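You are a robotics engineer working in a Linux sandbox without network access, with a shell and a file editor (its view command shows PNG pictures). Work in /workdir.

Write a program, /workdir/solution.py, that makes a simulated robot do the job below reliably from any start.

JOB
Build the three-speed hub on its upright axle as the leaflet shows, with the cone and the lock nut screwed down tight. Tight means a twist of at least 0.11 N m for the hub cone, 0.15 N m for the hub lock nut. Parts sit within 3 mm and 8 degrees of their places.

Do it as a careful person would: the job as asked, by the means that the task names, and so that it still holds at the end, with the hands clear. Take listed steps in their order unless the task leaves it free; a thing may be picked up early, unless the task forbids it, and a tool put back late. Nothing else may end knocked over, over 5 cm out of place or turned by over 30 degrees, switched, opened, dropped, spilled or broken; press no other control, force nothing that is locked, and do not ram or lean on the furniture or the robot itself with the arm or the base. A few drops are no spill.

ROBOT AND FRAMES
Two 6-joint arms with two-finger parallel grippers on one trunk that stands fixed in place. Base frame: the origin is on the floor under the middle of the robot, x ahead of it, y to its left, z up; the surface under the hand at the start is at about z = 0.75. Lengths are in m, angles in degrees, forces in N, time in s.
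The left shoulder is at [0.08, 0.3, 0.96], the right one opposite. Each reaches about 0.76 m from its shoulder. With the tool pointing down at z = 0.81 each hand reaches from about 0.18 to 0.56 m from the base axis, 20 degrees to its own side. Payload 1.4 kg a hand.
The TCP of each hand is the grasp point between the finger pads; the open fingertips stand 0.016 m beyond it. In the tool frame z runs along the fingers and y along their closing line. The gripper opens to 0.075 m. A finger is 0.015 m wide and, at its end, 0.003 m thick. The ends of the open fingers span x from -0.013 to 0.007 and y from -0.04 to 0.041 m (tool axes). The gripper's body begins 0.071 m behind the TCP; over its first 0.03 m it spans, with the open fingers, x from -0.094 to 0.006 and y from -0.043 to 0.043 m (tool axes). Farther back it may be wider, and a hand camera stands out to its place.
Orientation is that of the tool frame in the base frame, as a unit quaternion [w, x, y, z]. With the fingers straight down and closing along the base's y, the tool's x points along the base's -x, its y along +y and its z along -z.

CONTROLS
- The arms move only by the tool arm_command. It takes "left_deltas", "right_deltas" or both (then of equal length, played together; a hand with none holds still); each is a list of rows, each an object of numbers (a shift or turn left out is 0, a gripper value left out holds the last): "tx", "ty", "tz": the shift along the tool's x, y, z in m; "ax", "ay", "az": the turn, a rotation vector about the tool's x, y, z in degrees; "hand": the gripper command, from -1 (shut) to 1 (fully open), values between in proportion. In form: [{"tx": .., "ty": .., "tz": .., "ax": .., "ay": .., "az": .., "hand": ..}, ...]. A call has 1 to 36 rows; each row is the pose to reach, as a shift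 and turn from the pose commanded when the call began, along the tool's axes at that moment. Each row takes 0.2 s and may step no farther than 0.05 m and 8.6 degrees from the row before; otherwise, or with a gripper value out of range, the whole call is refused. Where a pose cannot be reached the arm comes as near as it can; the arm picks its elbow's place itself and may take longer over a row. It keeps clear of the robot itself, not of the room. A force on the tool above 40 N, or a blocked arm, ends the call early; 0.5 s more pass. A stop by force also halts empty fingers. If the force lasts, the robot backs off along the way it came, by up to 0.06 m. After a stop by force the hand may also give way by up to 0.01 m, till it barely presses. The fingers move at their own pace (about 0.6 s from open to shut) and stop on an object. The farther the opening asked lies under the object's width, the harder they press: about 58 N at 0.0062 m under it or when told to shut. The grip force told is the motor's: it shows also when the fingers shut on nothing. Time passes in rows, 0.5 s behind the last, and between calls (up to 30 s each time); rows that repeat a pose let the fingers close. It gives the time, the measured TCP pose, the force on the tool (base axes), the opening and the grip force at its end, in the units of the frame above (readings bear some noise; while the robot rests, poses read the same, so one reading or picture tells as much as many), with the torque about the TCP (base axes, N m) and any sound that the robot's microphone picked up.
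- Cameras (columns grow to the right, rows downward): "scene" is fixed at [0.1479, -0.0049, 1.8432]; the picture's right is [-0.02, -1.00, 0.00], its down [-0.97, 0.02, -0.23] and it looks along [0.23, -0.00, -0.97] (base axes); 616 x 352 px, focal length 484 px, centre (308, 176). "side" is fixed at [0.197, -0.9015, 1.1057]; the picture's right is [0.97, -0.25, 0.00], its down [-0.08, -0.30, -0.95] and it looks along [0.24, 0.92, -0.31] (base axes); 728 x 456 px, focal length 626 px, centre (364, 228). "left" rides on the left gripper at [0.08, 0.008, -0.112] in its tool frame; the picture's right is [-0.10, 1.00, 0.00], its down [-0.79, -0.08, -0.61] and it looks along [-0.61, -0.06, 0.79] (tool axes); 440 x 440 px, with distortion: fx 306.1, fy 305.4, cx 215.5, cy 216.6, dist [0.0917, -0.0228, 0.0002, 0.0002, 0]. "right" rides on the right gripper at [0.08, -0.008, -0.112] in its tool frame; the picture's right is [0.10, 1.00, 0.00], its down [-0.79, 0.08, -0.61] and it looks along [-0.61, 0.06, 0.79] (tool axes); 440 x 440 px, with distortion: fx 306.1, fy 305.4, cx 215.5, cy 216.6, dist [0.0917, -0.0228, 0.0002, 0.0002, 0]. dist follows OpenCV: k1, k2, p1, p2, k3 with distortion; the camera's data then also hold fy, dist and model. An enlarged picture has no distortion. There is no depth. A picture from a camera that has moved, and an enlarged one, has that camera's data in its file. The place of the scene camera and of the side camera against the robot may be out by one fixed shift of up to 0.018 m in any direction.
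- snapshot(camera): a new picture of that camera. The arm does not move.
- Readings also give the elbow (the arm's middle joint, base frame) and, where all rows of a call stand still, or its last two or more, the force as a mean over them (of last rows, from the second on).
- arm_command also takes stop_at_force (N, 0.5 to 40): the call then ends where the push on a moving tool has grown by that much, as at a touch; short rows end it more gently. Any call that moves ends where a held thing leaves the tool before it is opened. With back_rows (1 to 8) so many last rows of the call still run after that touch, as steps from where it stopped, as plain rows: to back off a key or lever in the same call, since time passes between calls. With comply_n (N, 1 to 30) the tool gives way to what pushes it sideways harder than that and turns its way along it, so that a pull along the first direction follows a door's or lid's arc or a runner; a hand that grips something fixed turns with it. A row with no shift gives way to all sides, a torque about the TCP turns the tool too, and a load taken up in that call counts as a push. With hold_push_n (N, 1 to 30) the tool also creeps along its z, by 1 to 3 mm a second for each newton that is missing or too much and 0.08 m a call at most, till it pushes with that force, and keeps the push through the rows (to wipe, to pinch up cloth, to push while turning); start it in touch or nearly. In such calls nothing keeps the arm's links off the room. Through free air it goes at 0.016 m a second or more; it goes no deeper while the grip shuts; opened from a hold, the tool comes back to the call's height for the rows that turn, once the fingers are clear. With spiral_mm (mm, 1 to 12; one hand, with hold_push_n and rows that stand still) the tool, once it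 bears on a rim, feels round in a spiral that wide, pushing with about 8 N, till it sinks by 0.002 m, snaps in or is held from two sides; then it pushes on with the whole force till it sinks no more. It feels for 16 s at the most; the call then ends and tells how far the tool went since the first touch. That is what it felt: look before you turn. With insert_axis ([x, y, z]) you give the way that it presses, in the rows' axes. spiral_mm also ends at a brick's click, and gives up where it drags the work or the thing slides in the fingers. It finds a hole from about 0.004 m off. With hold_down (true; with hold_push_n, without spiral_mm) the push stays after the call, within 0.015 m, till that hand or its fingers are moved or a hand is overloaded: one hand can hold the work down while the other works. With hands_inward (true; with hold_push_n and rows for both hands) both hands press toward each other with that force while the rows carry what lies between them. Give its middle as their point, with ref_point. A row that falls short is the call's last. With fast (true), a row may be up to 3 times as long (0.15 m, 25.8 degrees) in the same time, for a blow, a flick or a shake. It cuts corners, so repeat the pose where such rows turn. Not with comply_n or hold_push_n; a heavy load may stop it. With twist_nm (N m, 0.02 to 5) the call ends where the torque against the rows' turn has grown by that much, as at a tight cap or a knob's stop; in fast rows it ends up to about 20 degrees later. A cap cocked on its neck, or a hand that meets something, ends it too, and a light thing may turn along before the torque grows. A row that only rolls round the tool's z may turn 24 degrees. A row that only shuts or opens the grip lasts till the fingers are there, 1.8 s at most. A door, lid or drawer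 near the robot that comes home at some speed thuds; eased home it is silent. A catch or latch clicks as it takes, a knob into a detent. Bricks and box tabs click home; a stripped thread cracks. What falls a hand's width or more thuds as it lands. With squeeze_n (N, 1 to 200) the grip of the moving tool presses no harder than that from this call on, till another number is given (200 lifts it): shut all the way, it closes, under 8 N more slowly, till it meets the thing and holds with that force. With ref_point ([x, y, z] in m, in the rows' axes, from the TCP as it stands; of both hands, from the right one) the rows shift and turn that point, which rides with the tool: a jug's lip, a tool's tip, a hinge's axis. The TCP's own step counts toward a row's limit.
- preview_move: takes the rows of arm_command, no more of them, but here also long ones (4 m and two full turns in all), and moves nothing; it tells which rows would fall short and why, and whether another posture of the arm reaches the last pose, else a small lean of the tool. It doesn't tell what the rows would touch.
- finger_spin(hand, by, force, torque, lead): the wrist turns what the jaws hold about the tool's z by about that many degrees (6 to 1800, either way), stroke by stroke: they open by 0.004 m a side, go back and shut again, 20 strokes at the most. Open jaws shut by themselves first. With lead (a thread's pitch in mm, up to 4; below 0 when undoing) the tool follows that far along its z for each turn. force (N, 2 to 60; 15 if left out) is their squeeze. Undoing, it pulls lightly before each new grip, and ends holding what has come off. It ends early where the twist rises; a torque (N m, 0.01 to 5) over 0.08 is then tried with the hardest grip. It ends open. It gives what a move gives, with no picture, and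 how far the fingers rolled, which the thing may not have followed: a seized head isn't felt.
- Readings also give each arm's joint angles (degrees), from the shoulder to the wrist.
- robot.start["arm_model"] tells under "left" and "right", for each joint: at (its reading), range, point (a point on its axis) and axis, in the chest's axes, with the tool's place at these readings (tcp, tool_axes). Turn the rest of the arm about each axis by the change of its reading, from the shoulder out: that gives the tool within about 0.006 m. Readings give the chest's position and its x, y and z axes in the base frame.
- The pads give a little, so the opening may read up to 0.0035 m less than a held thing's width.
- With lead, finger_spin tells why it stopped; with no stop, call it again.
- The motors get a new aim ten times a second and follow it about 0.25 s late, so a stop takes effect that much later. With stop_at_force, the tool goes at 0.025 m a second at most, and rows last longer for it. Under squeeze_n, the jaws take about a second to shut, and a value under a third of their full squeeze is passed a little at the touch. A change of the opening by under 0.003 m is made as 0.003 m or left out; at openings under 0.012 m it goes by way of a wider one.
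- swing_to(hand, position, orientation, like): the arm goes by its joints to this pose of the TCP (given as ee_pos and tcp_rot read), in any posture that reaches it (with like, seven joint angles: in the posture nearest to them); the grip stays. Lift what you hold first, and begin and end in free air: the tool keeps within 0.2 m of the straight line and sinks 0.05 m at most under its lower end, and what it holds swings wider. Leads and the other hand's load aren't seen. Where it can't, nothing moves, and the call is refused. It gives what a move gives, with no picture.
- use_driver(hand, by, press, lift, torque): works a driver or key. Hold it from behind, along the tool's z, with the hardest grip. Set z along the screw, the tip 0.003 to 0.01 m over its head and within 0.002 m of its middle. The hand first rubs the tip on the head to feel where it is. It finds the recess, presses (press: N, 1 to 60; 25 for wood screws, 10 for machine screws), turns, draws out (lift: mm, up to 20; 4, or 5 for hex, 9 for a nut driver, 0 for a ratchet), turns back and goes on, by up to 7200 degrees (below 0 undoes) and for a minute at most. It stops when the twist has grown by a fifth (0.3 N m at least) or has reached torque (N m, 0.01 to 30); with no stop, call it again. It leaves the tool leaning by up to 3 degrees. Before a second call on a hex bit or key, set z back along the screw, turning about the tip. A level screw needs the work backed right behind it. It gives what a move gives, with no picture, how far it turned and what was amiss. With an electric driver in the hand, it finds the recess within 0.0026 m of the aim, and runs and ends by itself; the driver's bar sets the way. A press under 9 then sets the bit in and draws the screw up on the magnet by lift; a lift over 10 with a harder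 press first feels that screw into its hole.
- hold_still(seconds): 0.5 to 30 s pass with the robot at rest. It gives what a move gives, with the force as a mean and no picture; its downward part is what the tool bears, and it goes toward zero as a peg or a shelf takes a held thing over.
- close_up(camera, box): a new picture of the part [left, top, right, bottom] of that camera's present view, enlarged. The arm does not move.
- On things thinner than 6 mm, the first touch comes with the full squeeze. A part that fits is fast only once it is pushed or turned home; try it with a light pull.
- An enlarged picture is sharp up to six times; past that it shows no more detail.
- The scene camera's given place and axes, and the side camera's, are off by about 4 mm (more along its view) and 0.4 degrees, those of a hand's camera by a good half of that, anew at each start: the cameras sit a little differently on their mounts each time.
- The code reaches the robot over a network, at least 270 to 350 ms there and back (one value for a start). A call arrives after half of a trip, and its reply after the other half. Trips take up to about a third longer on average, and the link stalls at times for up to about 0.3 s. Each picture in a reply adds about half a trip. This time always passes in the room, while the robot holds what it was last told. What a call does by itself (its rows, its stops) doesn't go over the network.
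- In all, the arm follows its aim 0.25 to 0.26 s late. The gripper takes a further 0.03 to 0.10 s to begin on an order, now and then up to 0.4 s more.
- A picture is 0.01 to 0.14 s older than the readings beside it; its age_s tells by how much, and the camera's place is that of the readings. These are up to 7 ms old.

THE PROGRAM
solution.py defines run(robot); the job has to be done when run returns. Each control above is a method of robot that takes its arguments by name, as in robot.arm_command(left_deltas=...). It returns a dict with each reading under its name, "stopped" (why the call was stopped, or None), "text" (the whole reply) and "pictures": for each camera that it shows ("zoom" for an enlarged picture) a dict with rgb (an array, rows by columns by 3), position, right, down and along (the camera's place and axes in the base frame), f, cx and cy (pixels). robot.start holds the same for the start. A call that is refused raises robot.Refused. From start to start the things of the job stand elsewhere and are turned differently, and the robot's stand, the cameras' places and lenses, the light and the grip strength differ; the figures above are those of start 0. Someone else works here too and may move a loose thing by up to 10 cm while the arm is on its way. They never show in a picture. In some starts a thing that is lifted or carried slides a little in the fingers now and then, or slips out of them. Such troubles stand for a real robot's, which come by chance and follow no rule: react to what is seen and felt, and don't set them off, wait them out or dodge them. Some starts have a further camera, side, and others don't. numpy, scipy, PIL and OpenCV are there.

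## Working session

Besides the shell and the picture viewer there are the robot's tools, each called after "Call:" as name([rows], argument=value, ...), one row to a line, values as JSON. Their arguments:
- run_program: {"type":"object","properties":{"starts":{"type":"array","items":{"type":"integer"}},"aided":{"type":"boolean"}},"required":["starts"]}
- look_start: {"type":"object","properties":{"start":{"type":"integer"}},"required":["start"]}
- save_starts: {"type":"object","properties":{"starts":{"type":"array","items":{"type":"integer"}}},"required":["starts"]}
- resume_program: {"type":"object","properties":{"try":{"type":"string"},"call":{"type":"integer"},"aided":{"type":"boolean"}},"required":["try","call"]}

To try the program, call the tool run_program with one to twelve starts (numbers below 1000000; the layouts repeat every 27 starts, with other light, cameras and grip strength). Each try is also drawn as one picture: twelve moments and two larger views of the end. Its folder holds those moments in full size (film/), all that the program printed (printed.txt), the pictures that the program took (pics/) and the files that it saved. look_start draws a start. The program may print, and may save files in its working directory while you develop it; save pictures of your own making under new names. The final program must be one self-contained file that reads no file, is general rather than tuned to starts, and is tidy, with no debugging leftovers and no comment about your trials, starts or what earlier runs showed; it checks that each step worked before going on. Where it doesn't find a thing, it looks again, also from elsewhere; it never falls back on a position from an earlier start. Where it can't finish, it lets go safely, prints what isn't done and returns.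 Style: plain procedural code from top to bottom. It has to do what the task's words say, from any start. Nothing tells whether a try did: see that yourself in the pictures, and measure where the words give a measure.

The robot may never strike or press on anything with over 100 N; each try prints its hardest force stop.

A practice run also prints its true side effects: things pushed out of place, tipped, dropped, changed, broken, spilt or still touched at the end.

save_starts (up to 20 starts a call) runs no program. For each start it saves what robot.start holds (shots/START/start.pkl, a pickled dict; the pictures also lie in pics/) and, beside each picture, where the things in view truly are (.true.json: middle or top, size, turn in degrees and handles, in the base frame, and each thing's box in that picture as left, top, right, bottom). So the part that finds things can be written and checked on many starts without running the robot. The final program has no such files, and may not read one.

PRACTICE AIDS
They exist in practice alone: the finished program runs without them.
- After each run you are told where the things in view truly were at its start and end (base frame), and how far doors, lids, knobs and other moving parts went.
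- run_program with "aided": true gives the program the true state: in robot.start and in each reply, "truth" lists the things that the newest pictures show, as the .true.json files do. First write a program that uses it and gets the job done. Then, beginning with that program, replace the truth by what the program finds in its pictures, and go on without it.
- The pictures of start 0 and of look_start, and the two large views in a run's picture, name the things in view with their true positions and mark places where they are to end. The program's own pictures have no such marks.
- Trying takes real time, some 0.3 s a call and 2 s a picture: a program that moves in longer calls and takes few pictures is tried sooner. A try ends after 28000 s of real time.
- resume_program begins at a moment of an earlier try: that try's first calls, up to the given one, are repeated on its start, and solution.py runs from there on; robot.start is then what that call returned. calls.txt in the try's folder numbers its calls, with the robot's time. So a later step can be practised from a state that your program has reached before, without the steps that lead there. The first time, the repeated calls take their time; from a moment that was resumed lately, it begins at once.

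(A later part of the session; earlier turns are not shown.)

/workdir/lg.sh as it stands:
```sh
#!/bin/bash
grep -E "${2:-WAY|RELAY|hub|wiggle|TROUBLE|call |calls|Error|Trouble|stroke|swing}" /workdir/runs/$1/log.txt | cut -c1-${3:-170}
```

```bash
cd /workdir; ./lg.sh 021_start0 "WAY|RELAY|hub|wiggle|TROUBLE|call |calls|Error|Trouble|stroke|swing|CHECK" 150 | sed 's/stopped in row//' | head -130
```

```text
680 923 RELAY blue pawl right 20 180 [383.68 92.76]
709 964 WAY blue pawl left 30 90 -26.47 4.86
713 971 hub pawl plate [0.09 -0.35 91.85 0.13 -173.78] [0.08 0.1 0.06] [0.61 0.78]
716 979 hub pawl plate [0.11 -0.75 91.33 0.36 -174.11] [0.5 0.42 0.02] [0.61 0.64]
721 990 stroke 141.2 [-0.01, -0.06, -0.06] [1.7, 1.8, 0.7] 40.3 [-0.61 0.61 2.63 0.5 -0.51 -0.21] None
723 991 hub pawl plate [0.19 0.1 91.66 0.13 -33.32] [-0.79 -0.66 0.36] [0.63 0.47]
776 1054 hub blue pawl [-12.64 9.49 99.62 0.24 -116.98] [-0.05 0.24 -0.02] [0.8 0.74]
777 1054 hub blue pawl [-12.66 9.34 99.67 0.89 -114.78] [0.06 -0.23 0.11] [0.86 0.78]
CHECKPOINT 13 call 777 t 1054.3
777 1054 WAY hub shell right 30 120 6.77 1.91
780 1063 look right hub shell 0.67 [0.37 -2.01 0.29 -0.35 -0.32 0.]
784 1067 look right hub shell 0.69 [-0.22 0.84 -0.09 -0.37 -0.36 0.]
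787 1071 hand right hub shell 0.67 [1.21 -0.76 -0.04 -0.43 -1.33 -0.]
789 1078 hand right hub shell 0.67 [0.17 0.02 -0.24 0.01 0.01 -0.]
829 1120 hub hub shell [-0.41 0.71 42.56 0.33 -112.95] [0.08 -0.11 -0.15] [0.71 0.74]
830 1120 hub hub shell [-0.27 -0.2 42.43 0.31 -112.95] [0.21 0.24 -0.28] [0.68 0.8]
CHECKPOINT 14 call 830 t 1120.3
830 1120 WAY small ball cage right 30 270 6.77 1.69
872 1173 hub small ball cage [0.1 0.4 121.9 1.02 97.15] [0.04 0.13 -0.07] [0.59 0.73]
873 1173 hub small ball cage [0.47 0.26 121.55 0.69 97.15] [-0.24 0.04 -0.08] [0.62 0.74]
CHECKPOINT 15 call 873 t 1173.1
873 1173 WAY hub cone right 30 30 6.77 2.24
877 1185 look right hub cone 0.52 [-0.07 -0.53 -1.35 -0.34 0.09 -0.]
883 1191 look right hub cone 0.59 [-0.58 0.18 0.22 -0.46 0.2 0.]
887 1195 look right hub cone 0.59 [-0.18 0.5 0.38 -0.46 0.18 0.]
891 1199 look right hub cone 0.57 [-0.26 0.84 0.14 -0.33 0.24 0.]
894 1202 hand right hub cone 0.56 [1.89 0.93 -0.23 -0.34 -0.54 0.]
899 1213 hand right hub cone 0.57 [0.4 0.05 -0.24 -0.12 -0.09 0.]
927 1242 hub hub cone [-1. 1.2 134.56 0.18 -22.96] [-0.43 -0.41 -0.14] [0.57 0.73]
928 1242 hub hub cone [0.22 0.14 133.53 0.11 -22.96] [-0.2 -0.15 -0.09] [0.64 0.65]
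928 1242 swing right 25 -38.24 111.76
932 1254 hub hub cone [-0.22 0.32 133.65 0.33 -22.96] [-0.54 -0.4 -0.55] [0.59 0.68]
939 1267 stroke -149.64 [0.13, -0.05, 0.07] [-1.9, -5.0, -1.8] 24.2 [-0.08 -1.82 0.98 0.43 -0.04 0.26] None
942 1273 hub hub cone [-0.34 0.44 133.05 0.8 -172.6] [-0.39 0.68 0.7] [0.56 0.6]
944 1281 stroke -149.86 [0.11, 0.0, 0.09] [-3.5, -5.2, -2.5] 24.2 [-0.44 -1.37 0.62 0.48 0.03 0.11] None
947 1287 hub hub cone [-0.41 0.57 132.59 1.02 37.54] [-0.15 0.24 -0.12] [0.58 0.59]
951 1296 stroke -149.8 [0.15, 0.01, 0.08] [-4.2, -6.0, -3.3] 23.9 [-1.13 -1.04 0.64 0.53 0.13 -0.01] None
954 1303 hub hub cone [-0.39 0.67 132.21 0.85 -112.26] [-0.18 0.65 -0.11] [0.57 0.59]
956 1310 stroke -149.85 [0.09, -0.16, 0.08] [-7.9, -7.1, -2.4] 23.2 [-0.34 -1.39 0.77 0.41 0.17 0.08] None
959 1316 hub hub cone [-0.35 0.76 131.83 0.38 97.89] [-0.22 0.56 -0.2] [0.6 0.56]
962 1325 stroke -149.15 [0.14, 0.02, 0.08] [3.1, 2.3, 1.4] 23.2 [-1.42 0.51 0.9 0.86 0.31 0.55] None
965 1331 hub hub cone [-0.35 0.88 131.33 0.29 -51.26] [-0.02 -0.33 -0.26] [0.58 0.59]
967 1338 stroke -149.63 [0.19, -0.02, 0.13] [-9.3, -8.7, -2.8] 23.2 [-1.84 -0.84 0.06 0.87 0.54 0.29] None
970 1345 hub hub cone [-0.39 0.92 130.93 0.3 159.11] [-0.05 0.41 -0.17] [0.59 0.57]
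973 1354 stroke -149.72 [0.09, -0.03, 0.13] [-8.5, -9.4, -2.7] 23.2 [-1.74 0.13 -0.13 1.01 0.46 0.06] None
976 1360 hub hub cone [-0.43 0.99 130.58 0.37 9.39] [-0.19 0.21 -0.] [0.61 0.62]
978 1368 stroke -149.19 [-0.04, 0.04, 0.1] [-1.7, -3.7, -1.2] 23.2 [-3.09 1.35 -0.34 0.98 0.41 0.7] None
981 1374 hub hub cone [-0.63 1.15 130.02 0.69 -139.8] [0.15 -0.06 0.11] [0.59 0.62]
984 1382 stroke -149.45 [0.13, -0.05, 0.01] [-7.8, -6.5, -1.6] 23.2 [-2.25 0.03 0.48 1. 0.26 0.36] None
987 1389 hub hub cone [-0.63 1.27 129.57 0.52 70.75] [0.02 -0.17 -0.22] [0.59 0.61]
990 1398 stroke -149.11 [0.08, 0.01, 0.18] [-2.3, -3.7, -0.6] 23.9 [-0.92 -0.77 0.99 0.76 0.11 0.68] None
993 1405 hub hub cone [-0.84 1.52 128.98 0.84 -78.36] [0.1 -0.14 0.63] [0.58 0.57]
996 1416 stroke -149.45 [0.08, -0.16, 0.12] [-8.6, -9.0, -1.7] 23.9 [0.61 -2.42 0.01 0.31 -0.01 0.35] None
999 1422 hub hub cone [-0.94 1.66 128.95 0.98 132.19] [-0.2 0.27 -0.29] [0.59 0.59]
1002 1432 stroke -149.53 [0.12, -0.04, 0.06] [0.5, 0.4, 1.1] 23.9 [-0.7 -0.67 0.2 0.62 0.04 0.66] None
1005 1439 hub hub cone [-1.02 1.79 128.84 0.93 -17.34] [-0.04 -0.2 -0.01] [0.6 0.59]
1008 1449 stroke -149.71 [0.13, -0.04, 0.13] [-7.3, -8.8, -3.3] 23.9 [-0.84 -0.91 -0.22 0.39 0.2 0.22] None
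1011 1456 hub hub cone [-1.11 1.92 128.77 0.86 -167.05] [0.13 0.01 -0.08] [0.59 0.6]
1013 1466 stroke -149.53 [-0.08, 0.14, 0.15] [6.1, 6.4, 1.4] 23.9 [-0.32 -1.21 1.21 0.41 0.31 0.31] None
1016 1472 hub hub cone [-1.12 2.06 128.75 0.82 43.42] [-0.21 0.46 0.01] [0.58 0.58]
1018 1482 stroke -149.55 [0.18, 0.0, 0.13] [-7.2, -8.4, -3.4] 23.9 [-0.72 -1.23 0.13 0.47 0.06 0.25] None
1021 1488 hub hub cone [-1.19 2.22 128.67 0.93 -106.13] [0.12 -0.08 -0.09] [0.59 0.57]
1024 1499 stroke -149.4 [0.01, -0.06, 0.1] [-3.8, -4.5, -2.4] 23.9 [-0.33 -1.65 0.08 0.42 0.07 0.47] None
1027 1505 hub hub cone [-1.35 2.38 128.54 0.9 104.46] [-0.27 0.23 -0.12] [0.6 0.58]
1030 1516 stroke -149.42 [0.11, 0.12, 0.14] [5.2, 5.1, 0.1] 23.9 [-0.94 -0.17 0.69 0.57 0.17 0.52] None
1033 1523 hub hub cone [-1.37 2.51 128.46 0.83 -44.97] [0.05 0.09 -0.29] [0.58 0.61]
1036 1533 stroke -149.6 [0.11, -0.05, 0.13] [-7.4, -7.2, -4.3] 23.9 [0.14 -1.54 0.48 0.34 0.1 0.34] None
1039 1540 hub hub cone [-1.39 2.59 128.55 0.81 165.43] [-0.21 0.51 -0.08] [0.58 0.59]
1042 1550 stroke -149.47 [0.02, 0.06, 0.03] [5.5, 5.1, 2.6] 23.9 [0.54 -1.69 0.78 0.29 0. 0.46] None
1045 1557 hub hub cone [-1.48 2.77 128.37 0.75 15.97] [-0.14 -0.06 0.03] [0.59 0.61]
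1048 1567 stroke -149.12 [0.13, -0.05, 0.08] [0.8, -1.0, 1.0] 23.9 [-0.61 -0.56 0.12 0.32 -0.12 0.6] None
1051 1574 hub hub cone [-1.55 2.93 128.35 0.76 -133.16] [-0.09 0.24 -0.16] [0.59 0.6]
1053 1583 stroke -149.56 [0.14, 0.0, 0.08] [-4.1, -5.6, -1.9] 23.9 [-0.73 -1.17 -0.22 0.34 0.1 0.34] None
CHECKPOINT 16 call 1056 t 1591.2
1056 1591 WAY green spacer right 30 260 6.77 1.8
1099 1645 hub green spacer [-0.12 0.07 140.33 0.47 106.66] [-0.34 -0.45 -0.04] [0.78 0.72]
1100 1645 hub green spacer [-0.07 0.2 140.16 0.73 106.66] [-0.11 -0.06 -0.14] [0.75 0.68]
CHECKPOINT 17 call 1100 t 1644.7
1100 1645 WAY lock nut right 30 60 6.77 2.25
1128 1684 hub lock nut [0.9 -0.66 153.51 0.63 -52.67] [-0.42 -0.51 -0.18] [0.85 0.55]
1129 1684 hub lock nut [0.28 -0.02 154.14 0.33 -53.43] [0.01 -0.17 -0.34] [0.78 0.46]
1129 1684 swing right 25 -38.26 111.74
1133 1695 hub lock nut [0.2 0.11 153.95 0.31 -53.58] [0.75 -0.17 -0.29] [0.85 0.66]
1140 1706 stroke -60.21 [0.03, -0.04, 0.09] [-1.7, -3.3, 0.5] 16.4 [0.06 -0.84 0.15 0.5 -0.19 0.32] None
1143 1710 hub lock nut [0.16 0.27 153.74 0.3 -113.11] [-1.05 1.67 0.18] [0.89 0.62]
1145 1716 stroke -59.58 [0.04, 0.0, 0.1] [1.0, 0.8, 2.1] 16.4 [-0.85 0.47 1.03 0.8 -0.18 0.39] None
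1148 1720 hub lock nut [0.23 0.47 153.53 0.26 -173.06] [-0.06 0.08 -0.01] [0.89 0.63]
1151 1726 stroke -59.31 [-0.01, -0.03, 0.05] [-2.9, -2.3, 0.6] 16.4 [-0.95 0.13 0.53 0.76 -0.06 0.57] None
1154 1730 hub lock nut [0.33 0.67 153.31 0.28 128.04] [0.26 0.34 -0.16] [0.88 0.61]
1156 1736 stroke -59.41 [0.17, -0.1, 0.19] [-5.4, -6.2, -0.4] 16.4 [-0.41 -0.21 -0.58 0.82 0.17 0.5] None
1159 1740 hub lock nut [0.39 0.88 153.02 0.19 68.23] [-0.02 0.38 0.05] [0.89 0.56]
1162 1748 stroke -59.29 [0.05, 0.02, 0.08] [-1.9, -2.0, 0.1] 16.4 [-1.53 0.33 0.06 0.73 -0.08 0.55] None
1165 1752 hub lock nut [0.5 1.03 152.69 0.2 8.84] [0.05 -0.03 -0.55] [0.85 0.58]
1167 1758 stroke -59.56 [0.01, -0.02, 0.1] [-2.0, -2.5, 0.1] 16.4 [-1.61 0.19 0.42 0.93 -0.09 0.41] None
1170 1762 hub lock nut [0.49 1.29 152.35 0.05 -50.64] [0.3 0.22 0.02] [0.87 0.58]
1172 1768 stroke -59.1 [0.12, -0.06, 0.15] [-5.4, -5.2, -3.9] 16.7 [-2.22 0.54 -0.82 0.68 0.15 0.6] None
1175 1772 hub lock nut [0.5 1.5 152.1 0.24 -110.05] [-0.15 0.24 0.] [0.88 0.6]
1177 1778 stroke -59.37 [0.05, 0.03, 0.1] [-2.7, -2.8, 0.1] 16.4 [-1.83 0.05 -0.05 0.72 0.13 0.57] None
1180 1782 hub lock nut [0.57 1.68 151.8 0.1 -169.46] [0.04 0.1 -0.28] [0.86 0.6]
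1184 1790 stroke -59.14 [-0.02, -0.03, 0.15] [0.4, -1.2, -0.3] 16.4 [-1.59 -0.1 -0.73 0.87 0.01 0.77] None
1187 1794 hub lock nut [0.6 1.84 151.53 0.09 131.08] [-0.05 0.23 -0.07] [0.88 0.6]
1190 1802 stroke -59.15 [0.02, 0.03, 0.11] [2.8, 2.5, 0.2] 16.4 [-1.82 -0.17 0.11 0.66 0.44 0.73] None
1193 1806 hub lock nut [0.61 2.04 151.27 0.18 72.02] [-0.11 0.18 -0.] [0.87 0.61]
1196 1812 stroke -59.26 [-0.03, 0.04, 0.11] [3.2, 2.6, -0.5] 16.4 [-0.76 -0.56 0.95 0.75 -0.02 0.57] None
1199 1816 hub lock nut [0.59 2.25 150.95 0.09 12.5] [-0.03 0.22 -0.3] [0.87 0.58]
1202 1823 stroke -59.33 [0.1, 0.0, 0.13] [0.2, -0.6, 1.2] 16.7 [-2. 0.48 0.45 0.83 -0.03 0.47] None
1205 1827 hub lock nut [0.56 2.49 150.65 0.23 -46.45] [-0.05 0.19 0.03] [0.87 0.56]
1208 1833 stroke -59.67 [0.07, -0.06, 0.12] [0.4, -0.7, -1.9] 16.4 [-1.64 0.34 -0.85 0.65 0.17 0.27] None
1211 1837 hub lock nut [0.62 2.6 150.46 0.09 -106.84] [0.1 0.04 -0.05] [0.88 0.63]
1214 1844 stroke -59.76 [0.13, 0.01, 0.13] [-0.1, -0.6, -0.5] 16.4 [-1.34 0.63 -0.86 0.76 -0.06 0.29] None
1217 1848 hub lock nut [0.57 2.67 150.25 0.28 -165.49] [-0.34 0.06 -0.04] [0.87 0.61]
1220 1855 stroke -59.51 [0.07, -0.06, 0.09] [-1.2, -2.1, -2.2] 16.4 [-1.42 -0.19 -0.51 0.79 0.3 0.41] None
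1223 1859 hub lock nut [0.5 2.79 150.06 0.46 134.37] [1. -0.81 0.29] [0.86 0.65]
1226 1866 stroke -59.58 [0.16, 0.03, 0.21] [-4.6, -6.7, -1.5] 16.4 [-1.12 -0.18 -2.22 0.35 0.06 0.52] None
1229 1870 hub lock nut [0.58 2.74 149.9 0.28 75.05] [-0.86 0.8 -0.32] [0.87 0.59]
1232 1877 stroke -59.3 [0.1, -0.07, 0.11] [-3.2, -1.9, 0.2] 16.4 [-0.26 -0.78 -0.2 0.89 0.05 0.48] None
1235 1881 hub lock nut [0.55 2.72 149.8 0.13 15.33] [0.28 0.37 -0.06] [0.86 0.69]
1238 1888 stroke -59.38 [0.01, -0.08, 0.14] [-1.0, -0.8, -1.9] 16.4 [-0.52 0.08 -0.69 0.79 -0.01 0.58] None
1241 1892 hub lock nut [0.51 2.73 149.6 0.19 -43.56] [-0.07 -0.23 -0.03] [0.86 0.69]
1244 1899 stroke -59.49 [0.01, -0.04, 0.13] [1.2, 0.3, -1.0] 16.4 [-1.07 -0.34 -0.53 0.83 0.22 0.62] None
1247 1903 hub lock nut [0.45 2.77 149.41 0.2 -103.67] [-0.07 -0.25 -0.03] [0.86 0.67]
1249 1909 stroke -59.48 [-0.07, 0.18, 0.13] [5.1, 4.3, 1.6] 16.4 [-1.43 -0.76 0.61 0.67 0.18 0.42] None
1252 1913 hub lock nut [0.46 2.74 149.25 0.22 -162.54] [-0.09 0.39 -0.2] [0.86 0.71]
1254 1919 stroke -59.29 [0.08, 0.0, 0.15] [-3.1, -3.8, 0.8] 16.4 [-2.13 -0.15 0.36 0.77 0.08 0.65] None
CHECKPOINT 18 call 1257 t 1924.8
calls 1257 wall 882 in calls 843 cpu 41
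```

```bash
cd /workdir; ls; wc -l src/*.py zdev.py x5.py x1.py; cat mk.sh lg.sh
```

```text
dev.py
e1.py
e2.py
e3.py
e4.py
e5.py
lg.sh
lib0.py
mk.sh
mont.py
pics
runs
shapes0.py
shots
solution.py
src
start0
t1.py
t10.py
t11.py
t12.py
t13.py
t14.py
t15.py
t16.py
t17.py
t18.py
t19.py
t2.py
t20.py
t21.py
t22.py
t23.py
t24.py
t25.py
t26.py
t27.py
t28.py
t29.py
t3.py
t30.py
t31.py
t32.py
t33.py
t34.py
t4.py
t5.py
t6.py
t7.py
t8.py
t9.py
tmp
x1.py
x2.py
x3.py
x4.py
x5.py
zdev.py
  201 src/a_geom.py
   75 src/b_parts.py
  173 src/c_vision.py
  218 src/d_arm.py
  106 src/e_room.py
  101 src/f_survey.py
  176 src/h_plan.py
  396 src/i_handle.py
   39 src/k_main.py
   69 zdev.py
   32 x5.py
   36 x1.py
 1622 total
#!/bin/bash
cd /workdir; for f in src/*.py "$@"; do cat $f; echo; echo; done > solution.py
#!/bin/bash
grep -E "${2:-WAY|RELAY|hub|wiggle|TROUBLE|call |calls|Error|Trouble|stroke|swing}" /workdir/runs/$1/log.txt | cut -c1-${3:-170}
```

```bash
cd /workdir; cat src/a_geom.py src/b_parts.py
```

```text
from types import SimpleNamespace

import cv2
import numpy as np
from scipy.optimize import least_squares
from scipy.spatial import ConvexHull
from scipy.spatial.transform import Rotation


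class Trouble(Exception):
    """A step did not work out."""


# ---------------------------------------------------------------- poses (4 x 4, millimetres and degrees)

UP = np.array([0.0, 0.0, 1.0])


def pose(shift=(0, 0, 0), turn=(0, 0, 0)):
    T = np.eye(4)
    T[:3, :3] = cv2.Rodrigues(np.radians(np.asarray(turn, float)))[0]
    T[:3, 3] = shift
    return T


def spin(angle):
    return pose(turn=(0, 0, angle))


def raised(T, height):
    return pose((0, 0, height)) @ T


def inverse(T):
    out = np.eye(4)
    out[:3, :3] = T[:3, :3].T
    out[:3, 3] = -T[:3, :3].T @ T[:3, 3]
    return out


def apply(T, points):
    return np.asarray(points, float) @ T[:3, :3].T + T[:3, 3]


def turn_of(T):
    return Rotation.from_matrix(T[:3, :3]).as_rotvec(degrees=True)


def nudged(T, change):
    """T shifted by change[:3] and turned by change[3:6] about its own origin, both in the outer axes."""
    out = pose(turn=change[3:6]) @ T
    out[:3, 3] = T[:3, 3] + change[:3]
    return out


def difference(A, B):
    """The change that nudges B into A."""
    return np.r_[A[:3, 3] - B[:3, 3], turn_of(A @ inverse(B))]


def unit(v):
    return v / np.maximum(np.linalg.norm(v, axis=-1, keepdims=True), 1e-9)


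def heading(v):
    return np.degrees(np.arctan2(v[1], v[0]))


def toward(angle):
    return np.array([np.cos(np.radians(angle)), np.sin(np.radians(angle)), 0.0])


def wrap(angle, period=360.0):
    return (angle + period / 2) % period - period / 2


def yaw_of(T):
    """The heading of a frame whose y axis is level."""
    return wrap(heading(T[:3, 1]) - 90)


def lean_of(T):
    return np.degrees(np.arccos(np.clip(T[2, 2], -1, 1)))


# ---------------------------------------------------------------- shapes: stacks of extruded outlines

def circle(radius, at=(0, 0), corners=64):
    angle = np.arange(corners) * 2 * np.pi / corners
    return np.c_[np.cos(angle), np.sin(angle)] * radius + at[:2]


def oblong(half_x, half_y, at=(0, 0)):
    return np.array([(1, 1), (-1, 1), (-1, -1), (1, -1)]) * (half_x, half_y) + np.asarray(at[:2], float)


def toothed(count, profile):
    """An outline that repeats a profile of (share of one pitch, radius) count times."""
    return np.array([toward((k + share) * 360 / count)[:2] * radius for k in range(count) for share, radius in profile])


def slab(low, high, outline, *holes, edges="tbs"):
    """An extruded outline with holes. edges names those that show: top, bottom, sides."""
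    loops = [circle(loop) if np.isscalar(loop) else np.asarray(loop, float) for loop in (outline,) + holes]
    middle = (loops[0].max(0) + loops[0].min(0)) / 2
    reach = np.linalg.norm(loops[0] - middle, axis=1).max() + 0.3
    solid = np.zeros((int(reach * 20) + 1,) * 2, np.uint8)
    cv2.fillPoly(solid, [np.round((loop - middle + reach) * 10).astype(np.int32) for loop in loops], 1)
    solid = cv2.erode(solid, np.ones((5, 5)), borderValue=0)
    return dict(low=low, high=high, loops=loops, edges=edges, middle=middle, reach=reach, solid=solid)


def along_loop(loop, spacing):
    """Evenly spaced points on a closed outline, with their directions."""
    side = np.roll(loop, -1, 0) - loop
    run = np.r_[0, np.cumsum(np.linalg.norm(side, axis=1))]
    count = max(8, int(run[-1] / spacing))
    at = (np.arange(count) + 0.5) * run[-1] / count
    k = np.searchsorted(run, at) - 1
    return loop[k] + unit(side[k]) * (at - run[k])[:, None], unit(side[k])


def studs(shape):
    """Points on a shape's outside, to keep clear of."""
    return np.array([(x, y, z) for piece in shape for x, y in along_loop(piece["loops"][0], 3)[0]
                     for z in np.linspace(piece["high"], piece["low"], 1 + int(np.ceil((piece["high"] - piece["low"] - 1.2) / 5)))])


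def edge_points(shape, eye, spacing):
    """Points along a shape's edges and contours as seen from eye, with their directions."""
    points, directions = [np.zeros((0, 3))], [np.zeros((0, 3))]
    for piece in shape:
        for loop in piece["loops"]:
            flat, ahead = along_loop(loop, spacing)
            side = unit(np.roll(loop, -1, 0) - loop)
            for mark, z in (("b", piece["low"]), ("t", piece["high"])):
                if mark in piece["edges"]:
                    points.append(np.c_[flat, np.full(len(flat), z)])
                    directions.append(np.c_[ahead, np.zeros(len(flat))])
            if "s" in piece["edges"]:
                facing = side[:, 1] * (eye[0] - loop[:, 0]) > side[:, 0] * (eye[1] - loop[:, 1])
                sharp = (side * np.roll(side, 1, 0)).sum(1) < 0.75
                count = max(1, int((piece["high"] - piece["low"]) / spacing))
                z = piece["low"] + (np.arange(count) + 0.5) * (piece["high"] - piece["low"]) / count
                for corner in loop[(facing != np.roll(facing, 1)) | sharp]:
                    points.append(np.c_[np.tile(corner, (count, 1)), z])
                    directions.append(np.tile(UP, (count, 1)))
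    return np.concatenate(points), np.concatenate(directions)


def hidden(shape, points, eye):
    """Which points have some of the shape between them and the eye (all in the shape's frame)."""
    out = np.zeros(len(points), bool)
    ray = eye - points
    rise = np.where(np.abs(ray[:, 2]) < 1e-6, 1e-6, ray[:, 2])
    level = np.maximum((ray[:, :2] ** 2).sum(1), 1e-9)
    for piece in shape:
        ends = (np.array([[piece["low"] + 0.1], [piece["high"] - 0.1]]) - points[:, 2]) / rise
        off = points[:, :2] - piece["middle"]
        nearest = -(off * ray[:, :2]).sum(1) / level
        half = np.sqrt(np.maximum(nearest ** 2 - ((off ** 2).sum(1) - piece["reach"] ** 2) / level, 0))
        first = np.maximum(np.maximum(ends.min(0), nearest - half), 0)
        last = np.minimum(np.minimum(ends.max(0), nearest + half), 1)
        k = np.nonzero((last > first) & ~out)[0]
        if len(k):
            t = first[k, None] + (last - first)[k, None] * np.linspace(0.01, 0.99, 40)
            cell = (off[k, None] + t[..., None] * ray[k, None, :2] + piece["reach"]) * 10 + 0.5
            cell = np.clip(cell.astype(int), 0, len(piece["solid"]) - 1)
            out[k] = piece["solid"][cell[..., 1], cell[..., 0]].any(1)
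    return out



# ---------------------------------------------------------------- convex solids

def convex(corners):
    corners = np.asarray(corners, float)
    return SimpleNamespace(corners=corners, planes=np.unique(ConvexHull(corners).equations.round(6), axis=0))


def box(xs, ys, zs):
    return np.array([(x, y, z) for x in xs for y in ys for z in zs], float)


def prism(radius, low, high):
    return np.array([(x, y, z) for x, y in circle(radius * 1.035, corners=12) for z in (low, high)])


def distance_to(solid, points):
    """A lower bound for each point's distance from a convex solid; negative inside."""
    return (solid.planes[:, :3] @ points.T + solid.planes[:, 3:]).max(0)


def behind(solid, points, eye):
    """Which points have the convex solid between them and the eye."""
    height = solid.planes[:, :3] @ points.T + solid.planes[:, 3:]
    rate = solid.planes[:, :3] @ eye[:, None] + solid.planes[:, 3:] - height
    crossing = -height / np.where(np.abs(rate) < 1e-9, 1e-9, rate)
    enter = np.where(rate < 0, crossing, 0).max(0).clip(0)
    leave = np.where(rate >= 0, crossing, 1).min(0)
    return enter < leave
# ---------------------------------------------------------------- the stand and the parts (origin: middle of the underside)

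AXLE_TIP = 160.9
SUN_TOP = 92.3
LEAD = 1.5
STAND = ([slab(0, 4.8, oblong(35, 55))]
         + [slab(4.8, 6.05, circle(4.4, (27 * a, 47 * b))) for a in (1, -1) for b in (1, -1)]
         + [slab(4.8, 18.4, oblong(21.9, 25.9), edges="t"), slab(18.4, 25.2, 9, edges=""), slab(25.2, 27.8, 12.9)])
AXLE = [slab(27.8, 79.5, 7.75, edges="ts"), slab(79.5, SUN_TOP, 7.4, edges=""), slab(SUN_TOP, 94.9, 4.72, edges=""),
        slab(94.9, 127.2, 4.72), slab(127.2, AXLE_TIP - 1, 4.75, edges="s"), slab(AXLE_TIP - 1, AXLE_TIP, 3.8, edges="t")]
FINGER_RIM = np.array([(0, 13.8), (1, 14.2), (1.8, 14.9), (2.5, 14.2), (2.9, 13), (7.2, -12), (15, -31)])
PLANET_PINS = [spin(angle) @ pose((14.25, 0, 8)) for angle in (-30, 90, 210)]
PAWL_PINS = [spin(angle) @ pose((15.5, 0, 8), (0, 0, 90)) for angle in (0, 180)]


def finger_rims(width):
    """The outer rims of the two fingers as the hand's camera sees them, and their pose in the tool's frame."""
    line = np.r_[FINGER_RIM, FINGER_RIM[-2:0:-1]] + (width / 2, 0)
    return [slab(5.9, 6, line * (sign, 1), edges="t") for sign in (1, -1)], pose(turn=np.full(3, 120 / 3 ** 0.5))


def ball_cage(radius, bore):
    return [slab(0, 0.8, radius, bore), slab(0.8, 6.1, radius - 1, bore + 1, edges=""), slab(6.1, 6.9, radius, bore)]


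def pins(places, radius, top):
    return [piece for T in places for piece in (slab(8, top - 0.8, circle(radius, T[:2, 3], 24)),
                                                slab(top - 0.8, top, circle(radius - 0.8, T[:2, 3], 24), edges="t"))]


def make_kind(name, colour, shape, period, width, band, grips=None, middle=0.0, flips=False):
    """A kind of part. It looks the same every period degrees (0: round) and, if it flips, upside down.

    The fingers take it by its width, in a band of heights round the point (middle, 0); grips lists the headings
    that the hand may have against it.
    """
    points = studs(shape)
    return SimpleNamespace(name=name, colour=colour, shape=shape, period=period, width=width, band=band, flips=flips,
                           grips=range(0, 360, 10) if grips is None else grips, middle=middle, studs=points,
                           radius=np.linalg.norm(points[:, :2] - (middle, 0), axis=1).max(), height=points[:, 2].max())


PAWL_OUTLINE = [4.03 * toward(angle)[:2] for angle in np.linspace(80, 280, 25)] + [(14.45, -1.42), (14.45, 1.42)]
CLUTCH_OUTLINE = [apply(spin(angle), corner)[:2] for angle in range(0, 360, 90)
                  for corner in [(17, -3.5, 0), (17, 3.5, 0)] + [12 * toward(a) for a in np.linspace(17, 73, 10)]]

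LARGE_CAGE = make_kind("large ball cage", "brass", ball_cage(12.87, 8.47), 0, 25.7, (1, 7), flips=True)
DRIVER = make_kind("sprocket driver", "grey", [
    slab(0, 2.5, toothed(14, [(-0.37, 25.1), (-0.07, 31.2), (0.07, 31.2), (0.37, 25.1)]), 8.27), slab(2.5, 6.05, 18.65, 8.27, edges="ts"),
    slab(6.05, 23.7, 16.24, 8.27, edges="s"), slab(23.7, 24.8, 15.65, 9.4, edges="t")], 360 / 14, 32.5, (15, 25))
BALL_RING = make_kind("brass ball ring", "brass", [
    slab(0.6, 2.6, 28, 16.4, edges="bs"), slab(2.6, 3.2, 27.4, 16.5, edges="t"), slab(3.2, 11.2, 24.8, 16.35, edges="ts"),
    slab(11.2, 11.8, 24.2, 16.35, edges="t")], 0, 49.6, (4.5, 12))
SPRING = make_kind("red spring", "red", [slab(0.6, 8, 10.8, 8.85)], 0, 22, (1, 8.5), flips=True)
CLUTCH = make_kind("sliding clutch", "grey", [slab(0, 7.8, CLUTCH_OUTLINE, 8.34)], 90, 34, (1, 8), range(0, 360, 90), flips=True)
CARRIER = make_kind("planet carrier", "grey", [slab(0.6, 7.4, 20.5, 8.27), slab(7.4, 8, 19.9, 9.2, edges="t")]
                    + pins(PLANET_PINS, 2.2, 27.1), 120, 41, (1, 8))
PLANET = make_kind("planet gear", "brass", [slab(0, 12, toothed(14, [(-0.36, 5.83), (-0.14, 7.08), (0.14, 7.08), (0.36, 5.83)]), 2.37)],
                   360 / 14, 13, (4, 12), flips=True)
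GEAR_RING = make_kind("gear ring", "grey", [slab(0, 41.9, 24.4, 22, edges="bs"), slab(30, 42.3, 22, 20.3, edges=""),
                                            slab(41.9, 42.4, 23.9, 22, edges="t")], 0, 48.8, (30, 42))
PLATE = make_kind("pawl plate", "grey", [slab(0, 7.9, 20.5, 8.2, *[circle(2.42, T[:2, 3], 24) for T in PLANET_PINS]),
                                         slab(7.9, 15.6, 10.6, 8.2, edges="ts"), slab(15.6, 16, 10.2, 8.6, edges="t")]
                  + pins(PAWL_PINS, 1.82, 17), 360, 41, (1.5, 8))
PAWL = make_kind("blue pawl", "blue", [slab(0, 8.85, PAWL_OUTLINE, 2)], 360, 18.5, (3, 9), (0, 90, 180, 270), 5.2, flips=True)
SHELL = make_kind("hub shell", "grey", [
    slab(0, 4.3, 27.8, edges="bs"), slab(4.3, 6.55, 36), slab(6.55, 62.3, 27.8, edges="s"), slab(62.3, 64.6, 36),
    slab(64.6, 72.7, 27.9, edges="ts"), slab(72.7, 79.8, 19.05, 5.36, edges="ts"), slab(79.8, 83.2, 19.05, 11.46, edges="s"),
    slab(83.2, 84, 18.25, 12.26, edges="t")], 0, 38.1, (74.5, 84))
SMALL_CAGE = make_kind("small ball cage", "brass", ball_cage(10.88, 5.48), 0, 21.8, (1, 7), flips=True)
CONE = make_kind("hub cone", "grey", [slab(0, 10.2, 12.2, 4.85), slab(10.2, 10.8, 11.6, 5.95, edges="t")], 0, 24.5, (3, 11), flips=True)
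SPACER = make_kind("green spacer", "green", [slab(0.5, 7.4, 10.03, 5.3), slab(7.4, 8.05, 9.5, 6.05, edges="t")], 0, 20, (1, 8), flips=True)
NUT = make_kind("lock nut", "grey", [slab(0, 8, circle(9.86, corners=6), 5.22)], 60, 17, (1.5, 8), range(0, 360, 60), flips=True)
ORDER = [LARGE_CAGE, DRIVER, BALL_RING, SPRING, CLUTCH, CARRIER, PLANET, PLANET, PLANET, GEAR_RING, PLATE, PAWL, PAWL,
         SHELL, SMALL_CAGE, CONE, SPACER, NUT]
```

```bash
cd /workdir; cat src/c_vision.py
```

```text
# ---------------------------------------------------------------- pictures

NARROWING = (1.0, 0.5, 0.25, 0.12)


def make_view(picture):
    """A picture without distortion, with its lens, its stated pose and its colour gradients."""
    rgb, f, centre = picture["rgb"], picture["f"], np.array([picture["cx"], picture["cy"]]) - 0.5
    if "dist" in picture:
        lens = np.array([[f, 0, centre[0]], [0, picture["fy"], centre[1]], [0, 0, 1]])
        plain = np.array([[f, 0, centre[0]], [0, f, centre[1]], [0, 0, 1]])
        maps = cv2.initUndistortRectifyMap(lens, np.asarray(picture["dist"], float), None, plain, rgb.shape[1::-1], cv2.CV_32FC1)
        rgb = cv2.remap(rgb, *maps, cv2.INTER_LINEAR, borderMode=cv2.BORDER_REPLICATE)
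    stated = np.eye(4)
    stated[:3, :3] = Rotation.from_matrix(np.c_[picture["right"], picture["down"], picture["along"]]).as_matrix()
    stated[:3, 3] = np.asarray(picture["position"]) * 1000
    tone = np.log(cv2.GaussianBlur(rgb.astype(np.float32), (0, 0), 0.9) + 20)
    grey = tone.mean(2, keepdims=True)
    tone = grey + 2.0 * (tone - grey)
    slopes = [cv2.Sobel(tone, cv2.CV_32F, *d, ksize=3) / 8 for d in ((1, 0), (0, 1))]
    tensor = np.dstack([(slopes[0] * slopes[0]).mean(2), (slopes[0] * slopes[1]).mean(2), (slopes[1] * slopes[1]).mean(2)])
    return SimpleNamespace(rgb=rgb, f=f, centre=centre, stated=stated, tensor=tensor)


def to_pixels(view, points):
    """Pixels of points given in the camera's frame."""
    return points[..., :2] / np.maximum(points[..., 2:], 1.0) * view.f + view.centre


def to_rays(view, pixels):
    flat = (np.asarray(pixels, float) - view.centre) / view.f
    return np.concatenate([flat, np.ones(flat.shape[:-1] + (1,))], -1)


def sample(image, pixels):
    pixels = pixels.astype(np.float32)
    return cv2.remap(image, pixels[..., 0], pixels[..., 1], cv2.INTER_LINEAR, borderValue=0)


def edge_strength(view, pixels, normals):
    """0 to 1: how clearly an edge runs across the normals at the pixels (points by samples)."""
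    xx, xy, yy = np.moveaxis(sample(view.tensor, pixels), -1, 0)
    nx, ny = normals[:, :1].astype(np.float32), normals[:, 1:].astype(np.float32)
    across = xx * nx * nx + 2 * xy * nx * ny + yy * ny * ny
    return np.sqrt(np.maximum(across - 3 * (xx + yy - across), 0))


def covered(screen, points, eye):
    """Which points are out of sight behind a screen: a shape, or a tuple of convex solids."""
    if isinstance(screen, tuple):
        return np.any([behind(solid, points, eye) for solid in screen], 0)
    return hidden(screen, points, eye)


def visible_edges(view, shape, T, screens=(), gap=3.0):
    """Edge points of a shape at pose T (camera frame) that are in the picture and behind none of the screens."""
    eye = inverse(T)[:3, 3]
    depth = max(apply(T, (0, 0, (shape[0]["low"] + shape[-1]["high"]) / 2))[2], 50)
    points, directions = edge_points(shape, eye, gap * depth / view.f)
    pixels = to_pixels(view, apply(T, points))
    keep = ((pixels > 3) & (pixels < np.array(view.rgb.shape[1::-1]) - 4)).all(1)
    points, directions = points[keep], directions[keep]
    for screen, S in ((shape, T),) + tuple(screens):
        keep = ~covered(screen, apply(inverse(S) @ T, points), inverse(S)[:3, 3])
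        points, directions = points[keep], directions[keep]
    return points, directions


def trace(view, T, points, directions):
    """Pixels and unit normals of edge points."""
    pixels = to_pixels(view, apply(T, points))
    along = unit(to_pixels(view, apply(T, points + 0.01 * directions)) - pixels)
    return pixels, np.c_[-along[:, 1], along[:, 0]]


def best_shift(view, pixels, normals, reach):
    """The shift in the picture, within reach pixels, that lays the edge points best on edges."""
    keep = np.linspace(0, len(pixels) - 1, min(len(pixels), 300)).astype(int)
    step = max(1.0, reach / 24)
    grid = np.arange(-reach, reach + step / 2, step)
    shifts = np.stack(np.meshgrid(grid, grid), -1).reshape(-1, 2)
    soft = SimpleNamespace(tensor=cv2.GaussianBlur(view.tensor, (0, 0), 0.6 * step))
    strength = edge_strength(soft, pixels[keep, None] + shifts, normals[keep])
    score = (strength / (strength + 0.02)).mean(0) * (1 - 0.1 * (shifts ** 2).sum(1) / reach ** 2)
    return shifts[score.argmax()], score.max()


def edge_score(view, shape, T, screens=()):
    """0 to 1: how well a shape at pose T (camera frame) lies near edges."""
    points, directions = visible_edges(view, shape, T, screens, 6)
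    if len(points) < 5:
        return 0.0
    return edge_offsets(view, *trace(view, T, points, directions), max(1.0, 0.6 * view.f / T[2, 3]))[1].mean()


def edge_offsets(view, pixels, normals, width):
    """For each point: how far along its normal the edges within about width pixels lie, and how clear they are."""
    along = np.arange(-np.ceil(2.5 * width) - 1, np.ceil(2.5 * width) + 1.1, 0.5)
    strength = edge_strength(view, pixels[:, None] + along[:, None] * normals[:, None], normals)
    left, mid, right = strength[:, :-2], strength[:, 1:-1], strength[:, 2:]
    peak = (mid > left) & (mid >= right)
    place = along[1:-1] + 0.25 * (right - left) / np.maximum(2 * mid - left - right, 1e-6) * peak
    weight = peak * mid ** 2 / (mid ** 2 + 0.02 ** 2) * np.exp(-0.5 * (place / width) ** 2)
    total = weight.sum(1) + 1e-9
    return (weight * place).sum(1) / total, np.minimum(total, 1)


def fit_edges(layout, spread, start=None, widths=NARROWING):
    """Fits parameters so that shapes lie on the edges of pictures.

    layout(x) lists (view, shape, pose in the camera's frame, screens); spread is how far each parameter may be
    from zero; widths are the millimetres within which edges count, stage by stage.
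    Returns the parameters, their covariance, and for each entry the share of its edges that was found.
    """
    spread = np.asarray(spread, float)
    x = np.zeros(len(spread)) if start is None else np.array(start, float)
    for stage, window in enumerate(widths):
        if stage < 2:
            edges = [visible_edges(*entry) for entry in layout(x)]
        for _ in range(4):
            entries = layout(x)
            moved = [layout(x + step) for step in np.eye(len(x)) * 1e-3]
            information, pull, found = np.diag(spread ** -2.0), -x / spread ** 2, []
            for k, ((view, _, T, _), (points, directions)) in enumerate(zip(entries, edges)):
                if len(points) < 5:
                    found.append(0.0)
                    continue
                pixels, normals = trace(view, T, points, directions)
                width = max(1.0, window * view.f / apply(T, points.mean(0))[2])
                offsets, weight = edge_offsets(view, pixels, normals, width)
                slope = np.array([((to_pixels(view, apply(other[k][2], points)) - pixels) * normals).sum(1) for other in moved]) * 1e3
                found.append(weight.mean())
                weight = weight * 0.5 / width ** 2
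                information += (slope * weight) @ slope.T
                pull += (slope * weight) @ offsets
            x = x + np.linalg.solve(information, pull)
    return x, np.linalg.inv(information), found



def locate(views, shape, guess, spread, reach=0.0, screens=(), widths=NARROWING, bare=False):
    """Fits a shape's pose in the room to views from one camera. Returns the pose and the share of its edges found.

    spread is how far the guess may be out (three shifts, three turns), reach how many millimetres to search round it.
    screens are other things, as (shape, pose in the room); unless bare, the camera's own gripper hides things too.
    """
    seen = [(view, inverse(view.eye)) for view in views]
    covers = [[(other, back @ T) for other, T in screens] + ([] if bare else [view.hand]) for view, back in seen]
    spread, start = np.asarray(spread, float), np.zeros(6)
    if reach:
        view, back = seen[0]
        points, directions = visible_edges(view, shape, back @ guess, covers[0])
        if len(points) < 10:
            return guess, 0.0
        middle = apply(guess, points.mean(0))
        shift = best_shift(view, *trace(view, back @ guess, points, directions), reach * view.f / apply(back, middle)[2])[0]
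        slope = (to_pixels(view, apply(back, middle + np.diag(spread[:3]))) - to_pixels(view, apply(back, middle))).T
        start[:3] = spread[:3] * np.linalg.lstsq(slope, shift, rcond=None)[0]
    x, _, found = fit_edges(lambda x: [(view, shape, back @ nudged(guess, x), cover) for (view, back), cover in zip(seen, covers)],
                            spread, start, widths)
    return nudged(guess, x), float(np.mean(found))


def tints(view, blur=1.0):
    """For each pixel: log red over green, log green over blue, and log green."""
    tone = np.log(cv2.GaussianBlur(view.rgb.astype(np.float32), (0, 0), blur) + 6)
    return np.dstack([tone[..., 0] - tone[..., 1], tone[..., 1] - tone[..., 2], tone[..., 1]])


def on_level(view, pixels, height):
    """Where the rays through pixels meet a level plane."""
    rays = to_rays(view, pixels) @ view.eye[:3, :3].T
    return view.eye[:3, 3] + rays * (height - view.eye[2, 3]) / np.minimum(rays[..., 2:], -1e-3)
```

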